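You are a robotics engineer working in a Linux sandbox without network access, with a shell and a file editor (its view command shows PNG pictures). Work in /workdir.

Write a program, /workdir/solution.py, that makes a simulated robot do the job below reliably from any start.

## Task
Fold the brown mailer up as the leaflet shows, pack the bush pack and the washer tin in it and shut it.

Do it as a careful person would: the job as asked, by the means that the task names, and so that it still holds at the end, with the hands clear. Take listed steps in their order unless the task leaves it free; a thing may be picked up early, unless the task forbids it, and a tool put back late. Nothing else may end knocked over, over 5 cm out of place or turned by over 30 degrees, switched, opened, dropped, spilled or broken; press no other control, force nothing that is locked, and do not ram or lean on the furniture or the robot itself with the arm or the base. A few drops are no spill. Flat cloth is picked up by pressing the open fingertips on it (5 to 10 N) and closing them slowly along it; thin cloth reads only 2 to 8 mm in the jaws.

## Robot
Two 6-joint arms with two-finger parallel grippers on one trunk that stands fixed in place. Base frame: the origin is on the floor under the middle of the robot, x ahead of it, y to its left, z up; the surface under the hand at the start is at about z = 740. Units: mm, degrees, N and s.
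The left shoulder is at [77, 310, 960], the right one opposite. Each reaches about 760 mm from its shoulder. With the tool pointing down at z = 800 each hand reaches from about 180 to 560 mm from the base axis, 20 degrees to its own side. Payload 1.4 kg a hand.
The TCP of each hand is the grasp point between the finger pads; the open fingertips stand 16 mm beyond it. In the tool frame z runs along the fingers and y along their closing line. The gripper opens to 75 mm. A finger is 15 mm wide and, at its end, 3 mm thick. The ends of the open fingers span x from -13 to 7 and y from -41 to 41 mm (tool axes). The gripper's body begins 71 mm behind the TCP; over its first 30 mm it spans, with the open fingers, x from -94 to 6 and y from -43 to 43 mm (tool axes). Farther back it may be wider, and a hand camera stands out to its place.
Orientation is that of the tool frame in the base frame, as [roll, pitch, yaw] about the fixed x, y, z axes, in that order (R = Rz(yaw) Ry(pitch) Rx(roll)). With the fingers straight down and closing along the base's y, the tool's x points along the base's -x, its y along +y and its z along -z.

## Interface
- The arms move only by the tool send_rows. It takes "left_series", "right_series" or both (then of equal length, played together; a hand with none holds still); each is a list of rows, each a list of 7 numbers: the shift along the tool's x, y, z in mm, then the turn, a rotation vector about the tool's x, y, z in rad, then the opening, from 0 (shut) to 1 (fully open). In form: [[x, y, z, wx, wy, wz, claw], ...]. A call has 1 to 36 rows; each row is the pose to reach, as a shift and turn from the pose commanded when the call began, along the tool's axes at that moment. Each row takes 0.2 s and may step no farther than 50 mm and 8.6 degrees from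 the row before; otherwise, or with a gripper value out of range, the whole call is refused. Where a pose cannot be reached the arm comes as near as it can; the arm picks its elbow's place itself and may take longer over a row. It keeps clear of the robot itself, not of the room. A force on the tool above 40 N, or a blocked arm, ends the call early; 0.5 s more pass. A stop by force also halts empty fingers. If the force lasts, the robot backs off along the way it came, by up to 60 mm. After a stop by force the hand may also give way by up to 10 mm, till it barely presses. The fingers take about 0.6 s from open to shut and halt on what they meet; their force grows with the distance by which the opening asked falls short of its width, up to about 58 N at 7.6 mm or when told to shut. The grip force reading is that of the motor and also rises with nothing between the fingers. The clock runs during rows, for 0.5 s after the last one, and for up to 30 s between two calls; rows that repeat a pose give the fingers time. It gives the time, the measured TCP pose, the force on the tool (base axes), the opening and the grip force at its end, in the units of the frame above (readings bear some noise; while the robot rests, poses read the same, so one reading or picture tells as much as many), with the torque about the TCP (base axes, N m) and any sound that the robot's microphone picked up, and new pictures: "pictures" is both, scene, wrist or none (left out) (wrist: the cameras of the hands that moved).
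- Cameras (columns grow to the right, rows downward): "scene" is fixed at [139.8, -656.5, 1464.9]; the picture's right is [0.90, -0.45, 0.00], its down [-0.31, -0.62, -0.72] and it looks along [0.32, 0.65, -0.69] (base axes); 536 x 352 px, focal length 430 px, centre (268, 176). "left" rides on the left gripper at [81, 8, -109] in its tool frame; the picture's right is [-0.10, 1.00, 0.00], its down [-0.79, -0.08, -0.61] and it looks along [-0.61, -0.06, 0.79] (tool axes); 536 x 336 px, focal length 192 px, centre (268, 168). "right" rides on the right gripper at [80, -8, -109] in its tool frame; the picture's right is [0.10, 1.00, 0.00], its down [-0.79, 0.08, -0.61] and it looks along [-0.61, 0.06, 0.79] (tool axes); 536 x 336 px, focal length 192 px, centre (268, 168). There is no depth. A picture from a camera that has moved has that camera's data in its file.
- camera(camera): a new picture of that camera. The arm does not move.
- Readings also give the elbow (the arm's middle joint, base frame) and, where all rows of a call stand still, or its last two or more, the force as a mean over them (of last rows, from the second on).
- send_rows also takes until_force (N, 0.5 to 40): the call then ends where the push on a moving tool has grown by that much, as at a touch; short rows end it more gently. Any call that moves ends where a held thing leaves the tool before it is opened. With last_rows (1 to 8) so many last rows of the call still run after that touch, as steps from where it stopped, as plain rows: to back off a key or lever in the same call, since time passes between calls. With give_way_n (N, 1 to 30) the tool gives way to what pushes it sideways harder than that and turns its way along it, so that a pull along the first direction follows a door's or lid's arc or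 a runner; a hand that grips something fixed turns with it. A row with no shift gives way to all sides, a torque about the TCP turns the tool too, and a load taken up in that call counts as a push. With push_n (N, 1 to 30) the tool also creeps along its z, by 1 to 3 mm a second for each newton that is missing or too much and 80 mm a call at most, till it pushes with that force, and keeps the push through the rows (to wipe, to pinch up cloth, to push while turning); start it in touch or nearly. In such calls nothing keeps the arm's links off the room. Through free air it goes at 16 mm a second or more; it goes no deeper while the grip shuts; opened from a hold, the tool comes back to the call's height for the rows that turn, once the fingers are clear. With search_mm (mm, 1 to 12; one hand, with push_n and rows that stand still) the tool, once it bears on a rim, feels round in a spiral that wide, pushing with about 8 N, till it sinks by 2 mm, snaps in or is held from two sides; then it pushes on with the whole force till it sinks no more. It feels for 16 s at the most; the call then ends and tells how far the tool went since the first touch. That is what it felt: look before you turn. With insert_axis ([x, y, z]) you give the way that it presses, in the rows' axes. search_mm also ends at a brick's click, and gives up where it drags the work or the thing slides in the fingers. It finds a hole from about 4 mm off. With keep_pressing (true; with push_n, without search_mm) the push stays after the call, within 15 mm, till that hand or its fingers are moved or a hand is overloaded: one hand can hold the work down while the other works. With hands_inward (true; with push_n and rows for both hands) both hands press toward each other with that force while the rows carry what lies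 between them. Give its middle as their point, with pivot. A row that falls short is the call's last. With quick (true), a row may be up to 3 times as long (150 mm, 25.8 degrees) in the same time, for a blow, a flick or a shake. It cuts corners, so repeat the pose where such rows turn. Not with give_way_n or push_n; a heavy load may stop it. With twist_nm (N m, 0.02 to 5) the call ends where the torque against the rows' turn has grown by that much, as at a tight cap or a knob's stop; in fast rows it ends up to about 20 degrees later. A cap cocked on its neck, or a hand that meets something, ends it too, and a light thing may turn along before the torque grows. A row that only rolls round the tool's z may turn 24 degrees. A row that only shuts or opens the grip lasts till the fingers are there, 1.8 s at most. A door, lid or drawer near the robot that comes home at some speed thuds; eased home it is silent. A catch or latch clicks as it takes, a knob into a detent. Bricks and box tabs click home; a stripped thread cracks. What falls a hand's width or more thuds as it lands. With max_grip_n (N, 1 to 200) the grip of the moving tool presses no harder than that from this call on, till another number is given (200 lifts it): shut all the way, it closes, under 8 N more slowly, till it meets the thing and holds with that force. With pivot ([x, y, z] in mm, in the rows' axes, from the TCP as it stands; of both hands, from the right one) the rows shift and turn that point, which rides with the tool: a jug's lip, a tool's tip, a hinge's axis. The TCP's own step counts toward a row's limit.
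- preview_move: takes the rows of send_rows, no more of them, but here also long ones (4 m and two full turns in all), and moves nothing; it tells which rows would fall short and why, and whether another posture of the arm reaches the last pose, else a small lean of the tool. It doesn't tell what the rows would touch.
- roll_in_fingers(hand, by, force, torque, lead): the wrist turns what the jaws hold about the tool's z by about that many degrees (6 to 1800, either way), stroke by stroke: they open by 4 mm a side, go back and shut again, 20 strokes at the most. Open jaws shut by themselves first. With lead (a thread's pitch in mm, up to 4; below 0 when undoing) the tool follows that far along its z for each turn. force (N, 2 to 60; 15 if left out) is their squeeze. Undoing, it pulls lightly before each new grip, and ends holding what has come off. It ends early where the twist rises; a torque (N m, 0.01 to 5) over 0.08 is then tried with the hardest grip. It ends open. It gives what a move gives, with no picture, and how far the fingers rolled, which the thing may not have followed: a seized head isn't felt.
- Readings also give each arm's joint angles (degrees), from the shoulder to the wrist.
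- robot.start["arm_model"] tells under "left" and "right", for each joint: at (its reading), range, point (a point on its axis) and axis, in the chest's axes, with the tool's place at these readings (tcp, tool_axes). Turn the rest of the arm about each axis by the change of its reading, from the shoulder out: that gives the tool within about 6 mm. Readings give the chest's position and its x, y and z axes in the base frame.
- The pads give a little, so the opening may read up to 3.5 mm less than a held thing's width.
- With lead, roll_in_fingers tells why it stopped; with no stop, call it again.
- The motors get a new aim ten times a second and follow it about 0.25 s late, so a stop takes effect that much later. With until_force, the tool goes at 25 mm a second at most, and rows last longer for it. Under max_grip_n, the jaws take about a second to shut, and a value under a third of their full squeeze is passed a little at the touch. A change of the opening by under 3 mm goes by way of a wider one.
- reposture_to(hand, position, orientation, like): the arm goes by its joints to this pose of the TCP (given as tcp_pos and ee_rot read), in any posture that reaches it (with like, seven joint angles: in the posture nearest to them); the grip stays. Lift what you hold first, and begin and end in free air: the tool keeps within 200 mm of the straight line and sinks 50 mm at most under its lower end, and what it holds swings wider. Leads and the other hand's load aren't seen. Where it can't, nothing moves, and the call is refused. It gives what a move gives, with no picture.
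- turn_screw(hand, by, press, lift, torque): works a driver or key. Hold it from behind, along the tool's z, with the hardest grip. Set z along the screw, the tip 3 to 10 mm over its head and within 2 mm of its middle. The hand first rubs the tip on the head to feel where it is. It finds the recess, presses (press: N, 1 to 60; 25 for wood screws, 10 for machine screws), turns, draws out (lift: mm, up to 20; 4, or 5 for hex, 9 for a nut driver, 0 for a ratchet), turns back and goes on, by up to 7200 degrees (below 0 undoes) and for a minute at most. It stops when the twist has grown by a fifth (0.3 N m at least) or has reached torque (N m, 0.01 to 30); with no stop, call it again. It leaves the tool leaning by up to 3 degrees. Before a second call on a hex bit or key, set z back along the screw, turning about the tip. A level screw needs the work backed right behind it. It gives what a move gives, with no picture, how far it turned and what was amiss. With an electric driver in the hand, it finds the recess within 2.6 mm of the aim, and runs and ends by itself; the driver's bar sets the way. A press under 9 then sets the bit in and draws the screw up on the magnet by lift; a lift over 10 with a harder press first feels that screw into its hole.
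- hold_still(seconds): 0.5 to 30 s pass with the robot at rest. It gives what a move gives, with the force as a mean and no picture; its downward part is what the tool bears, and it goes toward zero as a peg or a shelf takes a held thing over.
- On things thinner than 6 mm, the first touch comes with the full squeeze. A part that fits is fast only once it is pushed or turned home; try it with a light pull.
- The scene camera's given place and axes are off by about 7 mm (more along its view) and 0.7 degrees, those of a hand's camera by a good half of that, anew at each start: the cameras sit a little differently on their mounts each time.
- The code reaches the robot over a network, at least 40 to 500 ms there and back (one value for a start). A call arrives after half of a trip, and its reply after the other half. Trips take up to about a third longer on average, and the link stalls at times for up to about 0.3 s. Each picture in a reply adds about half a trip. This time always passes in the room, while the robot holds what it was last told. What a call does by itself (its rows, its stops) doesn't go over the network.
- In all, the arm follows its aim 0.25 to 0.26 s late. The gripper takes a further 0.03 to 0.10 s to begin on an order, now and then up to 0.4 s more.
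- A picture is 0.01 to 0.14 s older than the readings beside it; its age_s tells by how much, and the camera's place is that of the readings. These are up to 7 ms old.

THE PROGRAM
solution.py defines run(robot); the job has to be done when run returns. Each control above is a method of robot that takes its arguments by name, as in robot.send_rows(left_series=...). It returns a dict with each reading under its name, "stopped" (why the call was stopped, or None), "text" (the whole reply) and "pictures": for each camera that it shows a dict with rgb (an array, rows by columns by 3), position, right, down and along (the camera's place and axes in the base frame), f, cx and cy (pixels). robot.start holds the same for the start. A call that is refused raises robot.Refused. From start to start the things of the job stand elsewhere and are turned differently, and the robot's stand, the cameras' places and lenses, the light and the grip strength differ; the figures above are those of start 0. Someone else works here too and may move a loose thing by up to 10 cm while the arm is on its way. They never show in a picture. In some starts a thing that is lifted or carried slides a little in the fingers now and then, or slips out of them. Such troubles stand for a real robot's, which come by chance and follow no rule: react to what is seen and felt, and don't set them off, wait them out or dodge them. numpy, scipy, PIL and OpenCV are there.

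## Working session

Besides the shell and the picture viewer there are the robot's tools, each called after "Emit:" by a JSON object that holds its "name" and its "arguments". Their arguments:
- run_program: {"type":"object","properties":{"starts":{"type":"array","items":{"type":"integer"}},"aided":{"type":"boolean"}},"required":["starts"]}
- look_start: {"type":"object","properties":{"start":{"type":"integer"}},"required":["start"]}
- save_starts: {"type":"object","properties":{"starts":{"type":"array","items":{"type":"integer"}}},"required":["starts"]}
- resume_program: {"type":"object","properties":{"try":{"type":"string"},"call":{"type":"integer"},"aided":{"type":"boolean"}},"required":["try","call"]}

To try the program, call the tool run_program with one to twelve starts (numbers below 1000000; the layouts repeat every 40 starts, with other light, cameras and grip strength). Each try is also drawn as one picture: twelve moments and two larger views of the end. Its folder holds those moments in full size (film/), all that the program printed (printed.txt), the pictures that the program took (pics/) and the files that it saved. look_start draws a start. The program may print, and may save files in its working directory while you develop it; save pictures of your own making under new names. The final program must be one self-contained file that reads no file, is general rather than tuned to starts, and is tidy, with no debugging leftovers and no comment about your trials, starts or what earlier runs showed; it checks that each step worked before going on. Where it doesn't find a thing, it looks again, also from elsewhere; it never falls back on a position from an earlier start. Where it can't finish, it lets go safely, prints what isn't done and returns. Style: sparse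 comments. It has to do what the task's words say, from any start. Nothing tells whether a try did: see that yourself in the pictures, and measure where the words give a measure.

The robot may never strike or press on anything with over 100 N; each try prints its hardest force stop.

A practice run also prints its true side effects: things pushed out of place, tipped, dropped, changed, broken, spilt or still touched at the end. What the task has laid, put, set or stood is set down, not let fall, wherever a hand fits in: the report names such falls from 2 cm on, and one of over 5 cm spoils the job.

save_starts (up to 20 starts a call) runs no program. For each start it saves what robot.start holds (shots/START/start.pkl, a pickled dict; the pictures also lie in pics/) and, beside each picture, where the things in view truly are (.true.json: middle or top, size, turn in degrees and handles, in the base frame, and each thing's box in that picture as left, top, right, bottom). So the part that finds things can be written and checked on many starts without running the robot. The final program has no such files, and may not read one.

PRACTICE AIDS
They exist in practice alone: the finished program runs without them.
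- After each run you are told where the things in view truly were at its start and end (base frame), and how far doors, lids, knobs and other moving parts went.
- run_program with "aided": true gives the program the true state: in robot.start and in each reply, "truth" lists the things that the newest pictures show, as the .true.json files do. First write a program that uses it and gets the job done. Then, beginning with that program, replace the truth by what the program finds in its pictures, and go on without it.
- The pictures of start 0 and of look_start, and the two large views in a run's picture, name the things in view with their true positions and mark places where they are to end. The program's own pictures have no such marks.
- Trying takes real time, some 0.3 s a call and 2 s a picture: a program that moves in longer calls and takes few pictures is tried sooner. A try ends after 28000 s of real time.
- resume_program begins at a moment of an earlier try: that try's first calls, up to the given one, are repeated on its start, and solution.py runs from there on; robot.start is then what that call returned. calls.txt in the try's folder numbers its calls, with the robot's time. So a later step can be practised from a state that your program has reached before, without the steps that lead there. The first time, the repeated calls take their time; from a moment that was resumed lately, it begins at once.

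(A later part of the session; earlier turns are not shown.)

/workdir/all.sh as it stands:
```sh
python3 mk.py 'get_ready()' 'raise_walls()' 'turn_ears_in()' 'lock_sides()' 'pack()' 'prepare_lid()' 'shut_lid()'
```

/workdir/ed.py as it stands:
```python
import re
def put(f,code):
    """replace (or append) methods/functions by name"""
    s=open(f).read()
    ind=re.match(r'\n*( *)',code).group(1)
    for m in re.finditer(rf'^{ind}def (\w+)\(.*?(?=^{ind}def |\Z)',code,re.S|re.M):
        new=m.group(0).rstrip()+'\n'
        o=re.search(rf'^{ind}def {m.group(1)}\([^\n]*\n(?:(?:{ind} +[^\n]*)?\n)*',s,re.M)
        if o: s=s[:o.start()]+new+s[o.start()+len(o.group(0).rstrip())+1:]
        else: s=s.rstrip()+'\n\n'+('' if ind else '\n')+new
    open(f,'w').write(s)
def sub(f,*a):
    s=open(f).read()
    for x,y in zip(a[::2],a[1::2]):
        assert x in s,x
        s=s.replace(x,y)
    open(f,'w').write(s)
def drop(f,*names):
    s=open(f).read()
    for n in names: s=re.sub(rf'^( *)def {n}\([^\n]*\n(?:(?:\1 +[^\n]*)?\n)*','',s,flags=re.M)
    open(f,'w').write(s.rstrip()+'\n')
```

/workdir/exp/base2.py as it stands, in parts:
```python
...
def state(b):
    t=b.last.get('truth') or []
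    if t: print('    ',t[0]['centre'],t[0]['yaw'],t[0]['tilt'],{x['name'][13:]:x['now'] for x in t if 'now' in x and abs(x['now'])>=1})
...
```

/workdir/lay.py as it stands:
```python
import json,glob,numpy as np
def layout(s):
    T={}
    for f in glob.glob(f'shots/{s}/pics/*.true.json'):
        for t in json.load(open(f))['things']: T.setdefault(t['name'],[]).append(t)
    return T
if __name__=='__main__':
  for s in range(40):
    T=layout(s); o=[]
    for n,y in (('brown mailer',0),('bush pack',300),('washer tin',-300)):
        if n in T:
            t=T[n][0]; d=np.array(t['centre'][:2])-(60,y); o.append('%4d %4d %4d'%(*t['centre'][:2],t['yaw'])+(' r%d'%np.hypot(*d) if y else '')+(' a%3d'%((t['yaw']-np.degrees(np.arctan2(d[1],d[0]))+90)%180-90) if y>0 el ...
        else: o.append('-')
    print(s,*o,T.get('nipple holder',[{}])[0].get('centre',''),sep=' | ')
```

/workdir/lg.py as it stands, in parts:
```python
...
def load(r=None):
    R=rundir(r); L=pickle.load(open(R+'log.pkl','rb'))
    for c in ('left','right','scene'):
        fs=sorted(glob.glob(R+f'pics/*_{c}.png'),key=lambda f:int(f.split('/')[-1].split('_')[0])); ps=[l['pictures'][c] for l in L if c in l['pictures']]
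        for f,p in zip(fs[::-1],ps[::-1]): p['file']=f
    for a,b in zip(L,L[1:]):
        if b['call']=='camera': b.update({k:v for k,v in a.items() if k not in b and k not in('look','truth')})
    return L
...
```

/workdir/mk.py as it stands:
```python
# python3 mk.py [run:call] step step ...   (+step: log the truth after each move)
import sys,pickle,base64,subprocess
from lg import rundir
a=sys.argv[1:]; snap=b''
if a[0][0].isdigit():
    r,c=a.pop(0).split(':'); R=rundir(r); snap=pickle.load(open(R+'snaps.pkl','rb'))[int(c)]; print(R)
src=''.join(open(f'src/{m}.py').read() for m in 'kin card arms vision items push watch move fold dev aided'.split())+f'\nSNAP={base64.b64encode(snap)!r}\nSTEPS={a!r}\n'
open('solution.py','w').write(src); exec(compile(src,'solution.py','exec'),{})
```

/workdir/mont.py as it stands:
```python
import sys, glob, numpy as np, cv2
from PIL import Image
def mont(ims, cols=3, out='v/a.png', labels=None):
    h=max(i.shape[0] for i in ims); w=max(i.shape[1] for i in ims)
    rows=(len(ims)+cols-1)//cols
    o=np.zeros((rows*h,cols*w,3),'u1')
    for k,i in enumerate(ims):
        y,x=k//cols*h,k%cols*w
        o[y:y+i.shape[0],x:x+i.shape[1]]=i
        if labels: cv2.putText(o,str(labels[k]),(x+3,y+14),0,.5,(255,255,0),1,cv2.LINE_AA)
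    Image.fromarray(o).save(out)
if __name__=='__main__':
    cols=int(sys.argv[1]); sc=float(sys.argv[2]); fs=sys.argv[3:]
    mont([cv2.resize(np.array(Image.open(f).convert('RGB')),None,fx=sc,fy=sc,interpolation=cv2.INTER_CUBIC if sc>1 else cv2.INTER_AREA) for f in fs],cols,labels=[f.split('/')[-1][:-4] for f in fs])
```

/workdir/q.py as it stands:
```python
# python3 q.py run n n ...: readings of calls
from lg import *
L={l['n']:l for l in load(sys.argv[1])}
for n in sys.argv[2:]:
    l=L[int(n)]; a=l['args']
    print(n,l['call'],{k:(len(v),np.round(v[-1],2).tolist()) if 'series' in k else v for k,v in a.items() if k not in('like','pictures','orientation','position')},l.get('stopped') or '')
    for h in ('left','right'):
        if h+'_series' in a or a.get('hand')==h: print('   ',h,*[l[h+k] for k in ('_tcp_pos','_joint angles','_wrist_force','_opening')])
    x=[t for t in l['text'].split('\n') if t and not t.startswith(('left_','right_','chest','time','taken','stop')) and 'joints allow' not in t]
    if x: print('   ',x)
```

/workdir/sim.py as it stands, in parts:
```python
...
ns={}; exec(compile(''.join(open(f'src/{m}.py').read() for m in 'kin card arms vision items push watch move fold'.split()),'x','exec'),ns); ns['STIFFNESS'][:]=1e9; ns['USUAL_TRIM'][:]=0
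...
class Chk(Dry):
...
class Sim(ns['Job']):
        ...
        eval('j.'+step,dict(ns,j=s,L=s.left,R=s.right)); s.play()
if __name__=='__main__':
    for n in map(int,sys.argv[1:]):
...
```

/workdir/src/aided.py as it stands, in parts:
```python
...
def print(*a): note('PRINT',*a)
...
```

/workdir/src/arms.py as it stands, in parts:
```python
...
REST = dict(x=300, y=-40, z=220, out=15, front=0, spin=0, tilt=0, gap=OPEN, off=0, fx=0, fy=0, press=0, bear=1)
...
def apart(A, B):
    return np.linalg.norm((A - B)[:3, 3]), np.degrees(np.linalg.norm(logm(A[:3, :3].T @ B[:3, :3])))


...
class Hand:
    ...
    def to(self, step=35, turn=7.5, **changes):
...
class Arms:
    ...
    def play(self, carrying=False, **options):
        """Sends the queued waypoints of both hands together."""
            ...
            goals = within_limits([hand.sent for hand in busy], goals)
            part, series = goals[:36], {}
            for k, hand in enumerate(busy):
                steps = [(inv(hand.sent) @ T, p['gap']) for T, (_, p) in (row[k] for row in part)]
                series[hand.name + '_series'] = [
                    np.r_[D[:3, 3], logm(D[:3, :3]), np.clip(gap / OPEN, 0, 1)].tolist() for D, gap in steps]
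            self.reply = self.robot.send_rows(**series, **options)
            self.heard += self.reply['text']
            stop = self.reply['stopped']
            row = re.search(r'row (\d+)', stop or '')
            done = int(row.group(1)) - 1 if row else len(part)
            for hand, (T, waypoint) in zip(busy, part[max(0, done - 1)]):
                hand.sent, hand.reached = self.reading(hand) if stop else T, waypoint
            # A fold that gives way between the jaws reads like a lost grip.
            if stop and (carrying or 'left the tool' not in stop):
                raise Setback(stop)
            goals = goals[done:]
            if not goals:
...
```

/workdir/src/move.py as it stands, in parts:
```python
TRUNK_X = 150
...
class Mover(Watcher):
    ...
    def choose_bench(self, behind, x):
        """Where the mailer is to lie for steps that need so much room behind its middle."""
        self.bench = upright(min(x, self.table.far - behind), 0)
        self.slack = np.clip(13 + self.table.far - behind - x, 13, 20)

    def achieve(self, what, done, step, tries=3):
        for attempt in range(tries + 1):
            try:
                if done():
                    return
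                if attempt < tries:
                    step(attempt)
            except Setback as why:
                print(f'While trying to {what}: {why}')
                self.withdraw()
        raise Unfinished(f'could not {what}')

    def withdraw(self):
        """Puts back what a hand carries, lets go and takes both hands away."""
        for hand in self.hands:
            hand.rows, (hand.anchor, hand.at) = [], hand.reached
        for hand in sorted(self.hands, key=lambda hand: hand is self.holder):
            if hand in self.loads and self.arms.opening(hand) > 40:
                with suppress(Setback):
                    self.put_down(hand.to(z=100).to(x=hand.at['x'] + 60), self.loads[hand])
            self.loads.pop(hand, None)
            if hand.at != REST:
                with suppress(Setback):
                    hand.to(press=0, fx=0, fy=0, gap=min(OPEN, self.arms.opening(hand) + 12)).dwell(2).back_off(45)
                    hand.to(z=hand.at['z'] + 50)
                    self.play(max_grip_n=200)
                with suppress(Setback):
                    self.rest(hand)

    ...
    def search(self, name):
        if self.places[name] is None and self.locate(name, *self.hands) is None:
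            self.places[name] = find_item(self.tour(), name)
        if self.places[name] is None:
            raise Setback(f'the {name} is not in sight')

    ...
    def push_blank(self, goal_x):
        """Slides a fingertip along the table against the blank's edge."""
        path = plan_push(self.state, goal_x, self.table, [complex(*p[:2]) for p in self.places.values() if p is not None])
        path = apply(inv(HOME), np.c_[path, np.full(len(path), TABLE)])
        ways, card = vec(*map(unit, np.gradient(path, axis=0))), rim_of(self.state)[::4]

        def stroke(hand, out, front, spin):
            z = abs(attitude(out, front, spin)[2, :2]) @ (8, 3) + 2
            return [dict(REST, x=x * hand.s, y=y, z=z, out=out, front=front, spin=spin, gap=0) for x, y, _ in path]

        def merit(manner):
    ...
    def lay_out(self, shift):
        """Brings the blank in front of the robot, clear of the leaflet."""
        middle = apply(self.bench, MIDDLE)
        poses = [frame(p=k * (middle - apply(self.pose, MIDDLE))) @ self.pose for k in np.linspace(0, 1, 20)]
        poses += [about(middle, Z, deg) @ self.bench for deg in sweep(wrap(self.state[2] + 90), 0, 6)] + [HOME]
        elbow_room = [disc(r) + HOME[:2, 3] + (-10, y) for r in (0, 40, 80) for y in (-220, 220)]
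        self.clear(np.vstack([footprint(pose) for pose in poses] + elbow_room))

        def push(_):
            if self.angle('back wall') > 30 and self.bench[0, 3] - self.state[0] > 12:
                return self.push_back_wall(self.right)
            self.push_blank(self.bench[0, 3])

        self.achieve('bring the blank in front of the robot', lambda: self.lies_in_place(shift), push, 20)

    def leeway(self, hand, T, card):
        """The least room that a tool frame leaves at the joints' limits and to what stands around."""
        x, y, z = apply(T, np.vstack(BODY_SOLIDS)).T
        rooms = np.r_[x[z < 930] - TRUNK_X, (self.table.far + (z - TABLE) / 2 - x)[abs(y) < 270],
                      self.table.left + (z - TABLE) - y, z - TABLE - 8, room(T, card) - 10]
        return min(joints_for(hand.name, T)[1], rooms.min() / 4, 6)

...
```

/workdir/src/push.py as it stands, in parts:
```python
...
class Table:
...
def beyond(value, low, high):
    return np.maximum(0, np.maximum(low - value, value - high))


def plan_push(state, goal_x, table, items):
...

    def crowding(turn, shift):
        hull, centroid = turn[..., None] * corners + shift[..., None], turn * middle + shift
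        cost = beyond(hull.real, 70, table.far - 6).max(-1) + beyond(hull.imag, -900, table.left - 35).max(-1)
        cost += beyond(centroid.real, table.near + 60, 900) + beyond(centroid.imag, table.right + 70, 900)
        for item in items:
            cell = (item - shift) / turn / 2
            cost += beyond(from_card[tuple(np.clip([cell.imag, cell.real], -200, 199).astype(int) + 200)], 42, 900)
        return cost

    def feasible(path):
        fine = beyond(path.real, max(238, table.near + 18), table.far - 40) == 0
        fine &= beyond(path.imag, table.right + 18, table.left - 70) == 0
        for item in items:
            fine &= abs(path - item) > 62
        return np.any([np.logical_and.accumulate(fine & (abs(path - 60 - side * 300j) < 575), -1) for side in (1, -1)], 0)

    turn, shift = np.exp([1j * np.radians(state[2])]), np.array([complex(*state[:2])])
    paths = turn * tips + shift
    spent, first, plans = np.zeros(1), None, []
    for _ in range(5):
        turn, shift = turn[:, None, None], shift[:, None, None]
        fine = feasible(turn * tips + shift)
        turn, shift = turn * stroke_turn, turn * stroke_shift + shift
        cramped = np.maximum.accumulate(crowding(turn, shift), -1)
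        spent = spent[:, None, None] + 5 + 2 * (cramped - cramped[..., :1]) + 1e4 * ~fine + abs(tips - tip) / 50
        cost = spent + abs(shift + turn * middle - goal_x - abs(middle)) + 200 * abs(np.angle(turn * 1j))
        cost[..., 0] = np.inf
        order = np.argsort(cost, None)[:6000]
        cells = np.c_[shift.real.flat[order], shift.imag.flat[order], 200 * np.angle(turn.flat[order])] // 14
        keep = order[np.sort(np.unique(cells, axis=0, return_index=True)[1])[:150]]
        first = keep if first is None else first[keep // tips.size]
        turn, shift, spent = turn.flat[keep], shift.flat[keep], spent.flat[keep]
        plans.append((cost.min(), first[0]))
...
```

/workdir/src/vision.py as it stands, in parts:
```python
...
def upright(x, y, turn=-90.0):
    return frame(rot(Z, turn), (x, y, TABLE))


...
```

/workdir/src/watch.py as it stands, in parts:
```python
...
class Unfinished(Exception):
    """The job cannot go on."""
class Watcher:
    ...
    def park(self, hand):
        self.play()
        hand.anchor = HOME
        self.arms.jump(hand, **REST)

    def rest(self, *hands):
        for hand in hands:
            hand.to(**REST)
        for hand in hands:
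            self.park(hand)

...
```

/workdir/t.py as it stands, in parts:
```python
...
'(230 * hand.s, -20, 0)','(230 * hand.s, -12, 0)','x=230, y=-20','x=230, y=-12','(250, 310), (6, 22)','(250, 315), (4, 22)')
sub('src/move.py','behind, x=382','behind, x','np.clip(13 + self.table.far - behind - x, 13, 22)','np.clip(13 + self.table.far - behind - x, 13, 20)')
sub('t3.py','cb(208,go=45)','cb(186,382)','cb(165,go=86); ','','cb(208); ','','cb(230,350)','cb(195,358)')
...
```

```bash
cd /workdir; python3 q.py 59s41 34 38 41 42 43 55 69 | cut -c1-330; python3 lg.py 2 1 59s41:40 47; python3 - <<'E'
from lay import layout
for n in range(40):
    T=layout(n); P=lambda k:[round(v) for v in (*T[k][0]['centre'][:2],T[k][0]['yaw'])]
    print(n,*[str(P(k)).replace(' ','') for k in ('brown mailer','bush pack','washer tin')],end=' | ' if n%2==0 else '\n')
E
sed -n 1,30p des.py | cut -c1-260
```

```text
34 reposture_to {'hand': 'left'} 
    left [222.7, 126.2, 865.6] [36.4, -4.5, 0.0, 136.1, 40.5, 62.2, -60.8] [3.9, -1.0, 0.1] 75.0
38 send_rows {'left_series': (2, [21.62, 6.23, 39.38, -0.01, -0.0, -0.02, 1.0])} 
    left [224.4, 125.8, 800.8] [36.1, 6.0, 0.0, 144.0, 21.5, 62.1, -60.3] [-0.1, -1.2, 1.3] 75.0
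41 send_rows {'left_series': (10, [17.05, 3.58, 31.78, -0.0, -0.0, 0.0, 0.0]), 'max_grip_n': 30} 
    left [223.9, 125.4, 770.1] [36.2, 12.9, 0.0, 146.2, 12.5, 62.1, -60.2] [0.4, 1.0, 1.6] 75.0
    ["left hand out of reach, approached as far as the arm can: row 5 (row 5: the arm would meet the robot's body; short by 6.0 mm and 0.0 degrees)"]
42 send_rows {'left_series': (8, [-24.01, -3.19, -89.58, -0.0, 0.0, -0.0, 1.0]), 'max_grip_n': 200} 
    left [232.9, 146.7, 858.9] [30.8, -3.8, 0.0, 137.1, 41.2, 61.8, -66.0] [-0.1, -0.2, -3.4] 75.0
43 send_rows {'left_series': (12, [-54.53, 316.73, -103.97, -0.31, 0.35, 0.1, 1.0])} 
    left [565.4, 86.4, 945.8] [25.9, 61.6, 0.0, 19.8, 80.8, 85.4, -73.7] [-1.4, 1.3, -0.8] 75.0
55 send_rows {'left_series': (10, [15.2, 3.88, 32.69, -0.0, -0.0, 0.0, 0.0]), 'max_grip_n': 30} 
    left [223.8, 125.5, 770.0] [36.2, 12.9, 0.0, 146.4, 12.3, 62.1, -60.2] [-0.1, -0.1, 1.6] 75.0
    ["left hand out of reach, approached as far as the arm can: row 5 (row 5: the arm would meet the robot's body; short by 5.0 mm and 0.0 degrees)"]
69 send_rows {'left_series': (10, [17.29, 5.59, 31.42, -0.0, -0.0, 0.0, 0.0]), 'max_grip_n': 30} 
    left [223.4, 125.7, 774.8] [36.2, 12.0, 0.0, 145.6, 14.6, 62.0, -61.3] [0.0, 0.0, 1.6] 75.0
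    ["left hand out of reach, approached as far as the arm can: row 5 (row 5: the arm would meet the robot's body; short by 10.0 mm and 0.0 degrees)"]
0 [353,-37,-116] [569,317,159] [455,-371,-141] | 1 [284,-111,-134] [222,126,-102] [271,-397,-153]
2 [366,70,-85] [457,306,161] [386,-215,-164] | 3 [445,-16,-63] [500,292,149] [390,-335,-16]
4 [393,182,-166] [536,402,158] [515,-189,-135] | 5 [330,-11,-64] [325,300,105] [344,-364,86]
6 [345,-165,-9] [417,262,-114] [368,-505,47] | 7 [438,-77,-79] [518,252,-142] [665,-246,-48]
8 [503,37,-155] [499,349,-74] [348,-228,165] | 9 [440,-103,-8] [332,187,151] [656,-267,-63]
10 [490,-132,135] [318,158,128] [517,-446,-19] | 11 [429,74,-138] [359,296,-64] [521,-303,-68]
12 [484,-98,-114] [589,303,168] [511,-383,114] | 13 [413,30,-120] [579,247,-175] [516,-239,93]
14 [291,4,-79] [410,208,133] [440,-287,-15] | 15 [404,-160,-119] [576,223,-73] [640,-422,-32]
16 [350,-84,-17] [433,222,-28] [454,-382,-115] | 17 [360,-62,-83] [585,103,161] [510,-297,-113]
18 [284,2,-84] [451,213,-164] [397,-256,-68] | 19 [364,47,-93] [583,243,-69] [488,-148,-103]
20 [369,-107,-51] [466,240,-92] [345,-332,38] | 21 [431,77,-27] [391,364,27] [426,-265,108]
22 [332,-12,-161] [410,193,14] [256,-363,156] | 23 [471,49,-147] [334,475,52] [502,-260,-100]
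24 [522,9,129] [535,319,118] [624,-246,139] | 25 [419,144,-158] [445,482,53] [393,-243,172]
26 [451,27,-126] [636,383,-70] [502,-244,80] | 27 [455,-140,-58] [394,203,-142] [535,-483,-84]
28 [506,-272,146] [582,97,75] [596,-527,149] | 29 [469,156,174] [384,404,-17] [653,-224,97]
30 [318,77,-113] [378,347,-16] [341,-208,66] | 31 [396,80,139] [411,294,4] [391,-323,-137]
32 [450,-125,24] [443,304,71] [427,-416,-143] | 33 [446,-77,-61] [541,206,-167] [679,-288,81]
34 [500,-83,-125] [564,276,-171] [495,-358,36] | 35 [355,-35,-109] [398,272,45] [367,-345,-25]
36 [358,-69,-33] [425,271,-76] [309,-300,120] | 37 [458,37,-107] [557,354,61] [543,-224,77]
38 [462,-3,-23] [359,292,-33] [512,-347,-53] | 39 [432,118,-8] [599,381,-66] [311,-242,-154]
# design aid: clearances of a hand pose against the card, the table, the trunk and the other hand
from geo import *
arc.__globals__["THICK"]=2.8
from scipy.spatial import cKDTree, ConvexHull
import itertools
exec(open('src/card.py').read()); exec(open('src/arms.py').read())

np.set_printoptions(precision=1,suppress=True,linewidth=200)
NAMES='tip+ fin+ rack+ tip- fin- rack- plate motor stalk cam upper elbow fore j4 j5 bracket hub'.split()
def surf(P,d):
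    H=ConvexHull(P,qhull_options='QJ'); o=[]
    for a,b,c in P[H.simplices]:
        n=1+int(max(np.linalg.norm(a-b),np.linalg.norm(a-c),np.linalg.norm(b-c))/d*1.5)
        o+=[a+(b-a)*i/n+(c-a)*j/n for i in range(n+1) for j in range(n+1-i)]
    o=np.array(o); return np.vstack([P,o[np.unique((o/d).round(),axis=0,return_index=True)[1]]])
SF=[surf(f,d) for f,d in zip(FINGER,(3,6,10))]; SH=[surf(p,12) for p in HAND]; SA=[(k,surf(p,16)) for k,p in ARM]
def cloud(h,q,op):
    L=links(h,q); T=L[5]@frame(DOWN,TCP_AT)
    return [apply(T,(f+[0,op/2,0])*[1,s,1]) for s in (1,-1) for f in SF]+[apply(T,p) for p in SH]+[apply(L[k],p) for k,p in SA]
LAB=np.concatenate([[i]*len(c) for i,c in enumerate(cloud('left',JOINT_ZERO,0))])
def fill(o,d=3):
    o=np.array(o,'f4'); P=[a+(b-a)*t for a,b in zip(o,np.roll(o,-1,0)) for t in np.linspace(0,1,2+int(np.linalg.norm(b-a)/2))]
    P+=[(x,y) for x in np.arange(o[:,0].min(),o[:,0].max(),d) for y in np.arange(o[:,1].min(),o[:,1].max(),d) if cv2.pointPolygonTest(o,(float(x),float(y)),False)>0]
    return np.c_[P,np.full(len(P),1.4)]
PP={n:fill(v[3]) for n,v in PANELS.items()}
def short(n): return {'base':'base','front wall':'F','back wall':'B','lid':'Lid','tuck flap':'Tk'}.get(n) or n[0]+{'outer wall':'O','wall top':'T','inner wall':'I','front ear':'fe','back ear':'be','lid wing':'W'}[n.split(' ',1)[1]]
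POSE=frame(rot(Z,-90),(375,-10,740))
def A(**k): return {n:k.get(short(n),k.get(short(n)[1:],0) if n[:4] in('left','righ') else 0) for n in PANELS}
def card(an,skip=(),pose=None):
    F=panel_frames(POSE if pose is None else pose,an); ns=[n for n in PANELS if short(n) not in skip]
```

View /workdir/v/a.png

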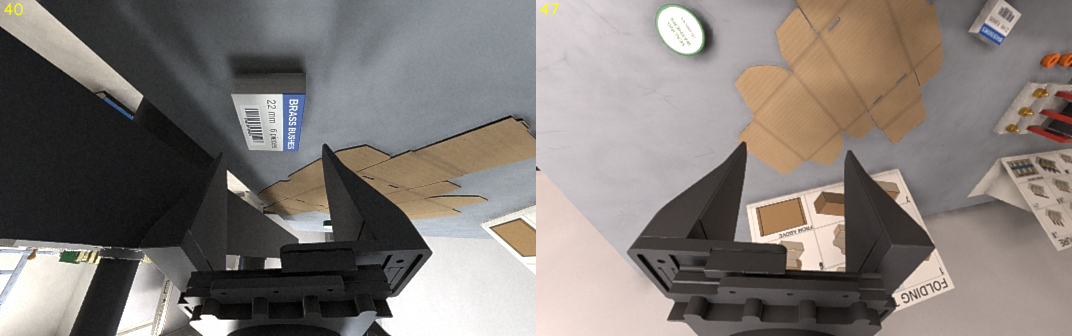

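```bash
cd /workdir; python3 - <<'E'
import glob,pickle,re
k=0
for f in sorted(glob.glob('runs/*/log.pkl'))[::-1]:
    try: L=pickle.load(open(f,'rb'))
    except Exception: continue
    t=0
    for l in L:
        if 'out of reach' in l.get('text','') and 'args' in l and k<12:
            n=max(len(v) for a,v in l['args'].items() if 'series' in a) if l.get('call')=='send_rows' else 0
            if n: k+=1; print(f[5:16],l['n'],'rows',n,'dt %.1f'%(l['time_s']-t),l['stopped'],[x for x in l['text'].split('\n') if 'out of reach' in x][0][52:260])
        t=l.get('time_s',t)
E
grep -n "PLATE\|^FINGER\|^HAND" geo.py des.py | cut -c1-420
```

```text
059_start41 41 rows 10 dt 2.0 None  can: row 5 (row 5: the arm would meet the robot's body; short by 6.0 mm and 0.0 degrees)
059_start41 55 rows 10 dt 2.0 None  can: row 5 (row 5: the arm would meet the robot's body; short by 5.0 mm and 0.0 degrees)
059_start41 69 rows 10 dt 2.0 None  can: row 5 (row 5: the arm would meet the robot's body; short by 10.0 mm and 0.0 degrees)
059_start41 71 rows 12 dt 2.2 None  can: row 8 (row 8: joint 4 at its end (1 is at the shoulder); short by 12.0 mm and 1.0 degrees)
059_start41 83 rows 10 dt 1.9 None  can: row 5 (row 5: the arm would meet the robot's body; short by 7.0 mm and 0.0 degrees)
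059_start41 97 rows 10 dt 1.8 None  can: row 4 (row 4: the arm would meet the robot's body; short by 3.0 mm and 0.0 degrees)
059_start41 99 rows 12 dt 2.2 None  can: row 8 (row 8: joint 4 at its end (1 is at the shoulder); short by 24.0 mm and 2.0 degrees)
044_start28 39 rows 2 dt 2.2 stopped in row 2 (left hand): the force on the tool passed its limit at 40 N (the readings are from after the stop); the commanded pose is now the measured one  can: row 2 (row 2: the arm can't take that pose from this posture; short by 18.0 mm and 0.0 degrees)
044_start1/ 123 rows 2 dt 1.1 None  can: row 2 (row 2: the arm would meet the robot's body; short by 15.0 mm and 0.0 degrees)
044_start1/ 126 rows 9 dt 1.1 None  can: row 2 (row 2: the arm would meet the robot's body; short by 12.0 mm and 0.0 degrees)
geo.py:13:FINGER=[vec((-6,0,16),(6.5,0,16),(-6,2.6,16),(6.5,2.6,16),(7.4,0,-14),(7.4,6.5,-14),(-31,0,-14),(-31,6.5,-14)),
geo.py:16:HAND=[box((-94,6),(-45,45),(-93,-71)),cyl((-44,0,-93),(-44,0,-197),30),cyl((-20,0,-135),(75,0,-118),7,6),cyl((78,0,-106),(92,0,-125),18,6)]
geo.py:23:PLATE=box((-60,150),(-430,430),(845,893))
geo.py:31:            for P in hulls(h,np.delete(d[h+'_joint angles'],2),75)+[PLATE]:
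des.py:38:    t=np.linalg.norm(np.maximum(0,np.maximum(PLATE.min(0)-P,P-PLATE.max(0))),axis=1)+100*(LAB==10); w[t<d]='trunk'; d=np.minimum(d,t)
```

```bash
cd /workdir; python3 - <<'E'
from ed import *
sub('src/arms.py',"""            stop = self.reply['stopped']
""","""            stop = self.reply['stopped'] or ''.join(re.findall('out of reach.*', self.reply['text']))
""","re.search(r'row (\\d+)', stop or '')","re.search(r'row (\\d+)', stop)")
sub('src/move.py',"x[z < 930] - TRUNK_X,","x[z < 930] - TRUNK_X - 15,",
"""                with suppress(Setback):
                    self.rest(hand)
""","""                with suppress(Setback):
                    if max(apart(hand.anchor, self.pose)) < 30:
                        hand.to(**REST)
                    self.play()
                with suppress(Setback):
                    self.park(hand)
""")
put('src/move.py','''
    def achieve(self, what, done, step, tries=3):
        setbacks = 0
        for attempt in range(tries + 1):
            try:
                if done():
                    return
                if attempt < tries:
                    step(attempt)
            except Setback as why:
                print(f'While trying to {what}: {why}')
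                self.withdraw()
                setbacks += 1
                if setbacks > 5:
                    break
        raise Unfinished(f'could not {what}')
''')
sub('src/push.py',"""    def crowding(turn, shift):
        hull, centroid = turn[..., None] * corners + shift[..., None], turn * middle + shift
""","""    def overhang(centroid, margin):
        return beyond(centroid.real, table.near + margin, 900) + beyond(centroid.imag, table.right + margin, 900)

    def crowding(turn, shift):
        hull = turn[..., None] * corners + shift[..., None]
""","beyond(centroid.real, table.near + 60, 900) + beyond(centroid.imag, table.right + 70, 900)","overhang(turn * middle + shift, 80)",
"""        fine = feasible(turn * tips + shift)
""","""        fine = feasible(turn * tips + shift)
        # The blank has to stay on the table even if it follows the finger without turning.
        risk = 5 * overhang(turn * (middle + tips - tip) + shift, 40) * (tips != tips[:, :1])
""","accumulate(crowding(turn, shift), -1)","accumulate(crowding(turn, shift) + risk, -1)")
sub('src/move.py',"self.bench = upright(min(x, self.table.far - behind), 0)","self.bench = upright(min(max(x, self.table.near + 56), self.table.far - behind), 0)")
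E
cat > t5.py <<'E'
# push planning on all layouts with a sloppy blank
from sim import *
from multiprocessing import Pool
def one(n):
    rng=np.random.default_rng(n); Chk.on=False; j=Sim(n%40); j.said=[]; low=[]; far=[]
    def push(x):
        p=ns['plan_push'](j.state,x,j.table,[complex(*p[:2]) for p in j.places.values()])@(1,1j)
        p[0]+=22*(p[1]-p[0])/abs(p[1]-p[0]); k=rng.choice([1.1,1,1,.9,.7,.3]); th=np.radians(j.state[2]); e=(p[0]-complex(*j.state[:2]))*np.exp(-1j*th); r=e-54.5j
        for u,v in zip(p,p[1:]):
            for _ in range(10): th+=k*((r*np.exp(1j*th)).conjugate()*(v-u)/10).imag/(133**2+abs(r)**2)
        c=p[-1]-e*np.exp(1j*th); j.state[:3]=c.real+rng.normal(0,2),c.imag+rng.normal(0,2),np.degrees(th); low.append((c+54.5j*np.exp(1j*th)).real-j.table.near); far.append(j.table.far-ns['footprint'](j.pose)[:,0].max())
    j.push_blank=push
    try: j.lay_out(12); e=''
    except Exception as x: e=repr(x)
    return '%d:%d/%d/%d%s'%(n,len(low),min(low),min(far),e)
if __name__=='__main__':
    with Pool(4) as P: print(*P.map(one,list(map(int,sys.argv[1:])) or range(40)))
E
nproc; time python3 t5.py 24 64 104 144 33 73 34 74 28 10 29 31 1 6 14; python3 sim.py 1
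```

```text
2
bush 12 27 -7; bush 0 27 14; 24:9/86/41 64:7/76/-2 104:9/110/-47 144:6/112/18 33:4/111/74 73:3/113/56 34:6/103/48 74:6/98/61 28:6/64/14 10:8/75/40 29:5/165/-19 31:6/137/6 1:2/180/13 6:4/167/-23 14:4/183/-17
bush 0 27 14;    put_down 4 rows 6 l:rack+/fixture 9@0
^ 1 
real	0m22.121s
user	0m34.873s
sys	0m6.470s
```

```bash
cd /workdir; python3 - <<'E'
from ed import *
sub('src/push.py',"""        # The blank has to stay on the table even if it follows the finger without turning.
        risk = 5 * overhang(turn * (middle + tips - tip) + shift, 40) * (tips != tips[:, :1])
""","""        # The blank may also follow the finger without turning.
        unturned = turn * (tips - tip) * (tips != tips[:, :1]) + shift
        risk = 5 * overhang(turn * middle + unturned, 40)
        risk += beyond((turn * corners).real.max(-1, keepdims=True) + unturned.real, 0, table.far + 15)
""")
E
python3 t5.py; python3 t5.py 64 104 144 46 54 69;  sh all.sh
```

```text
bush 12 27 -7; bush 0 12 0; bush 0 12 0; bush -12 27 0; bush -12 27 0; 0:3/183/1 1:4/171/5 2:2/204/-6 3:4/95/108 4:5/77/3 5:4/163/11 6:4/193/-28 7:3/141/54 8:4/112/73 9:7/109/9 10:6/83/40 11:3/197/9 12:5/102/23 13:7/102/25 14:4/183/-17 15:4/140/19 16:5/157/13 17:3/185/14 18:2/194/3 19:2/199/9 20:3/202/-10 21:6/148/38 22:6/110/5 23:7/145/8 24:9/90/56 25:5/168/4 26:3/152/19 27:2/105/99 28:8/108/42 29:8/139/0 30:2/196/1 31:8/116/12 32:7/74/4 33:4/111/74 34:6/103/48 35:3/186/11 36:3/167/11 37:4/104/61 38:4/161/40 39:6/102/43
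64:7/57/67 104:8/62/82 144:6/86/58 46:6/153/-26 54:2/199/-18 69:6/142/6
```

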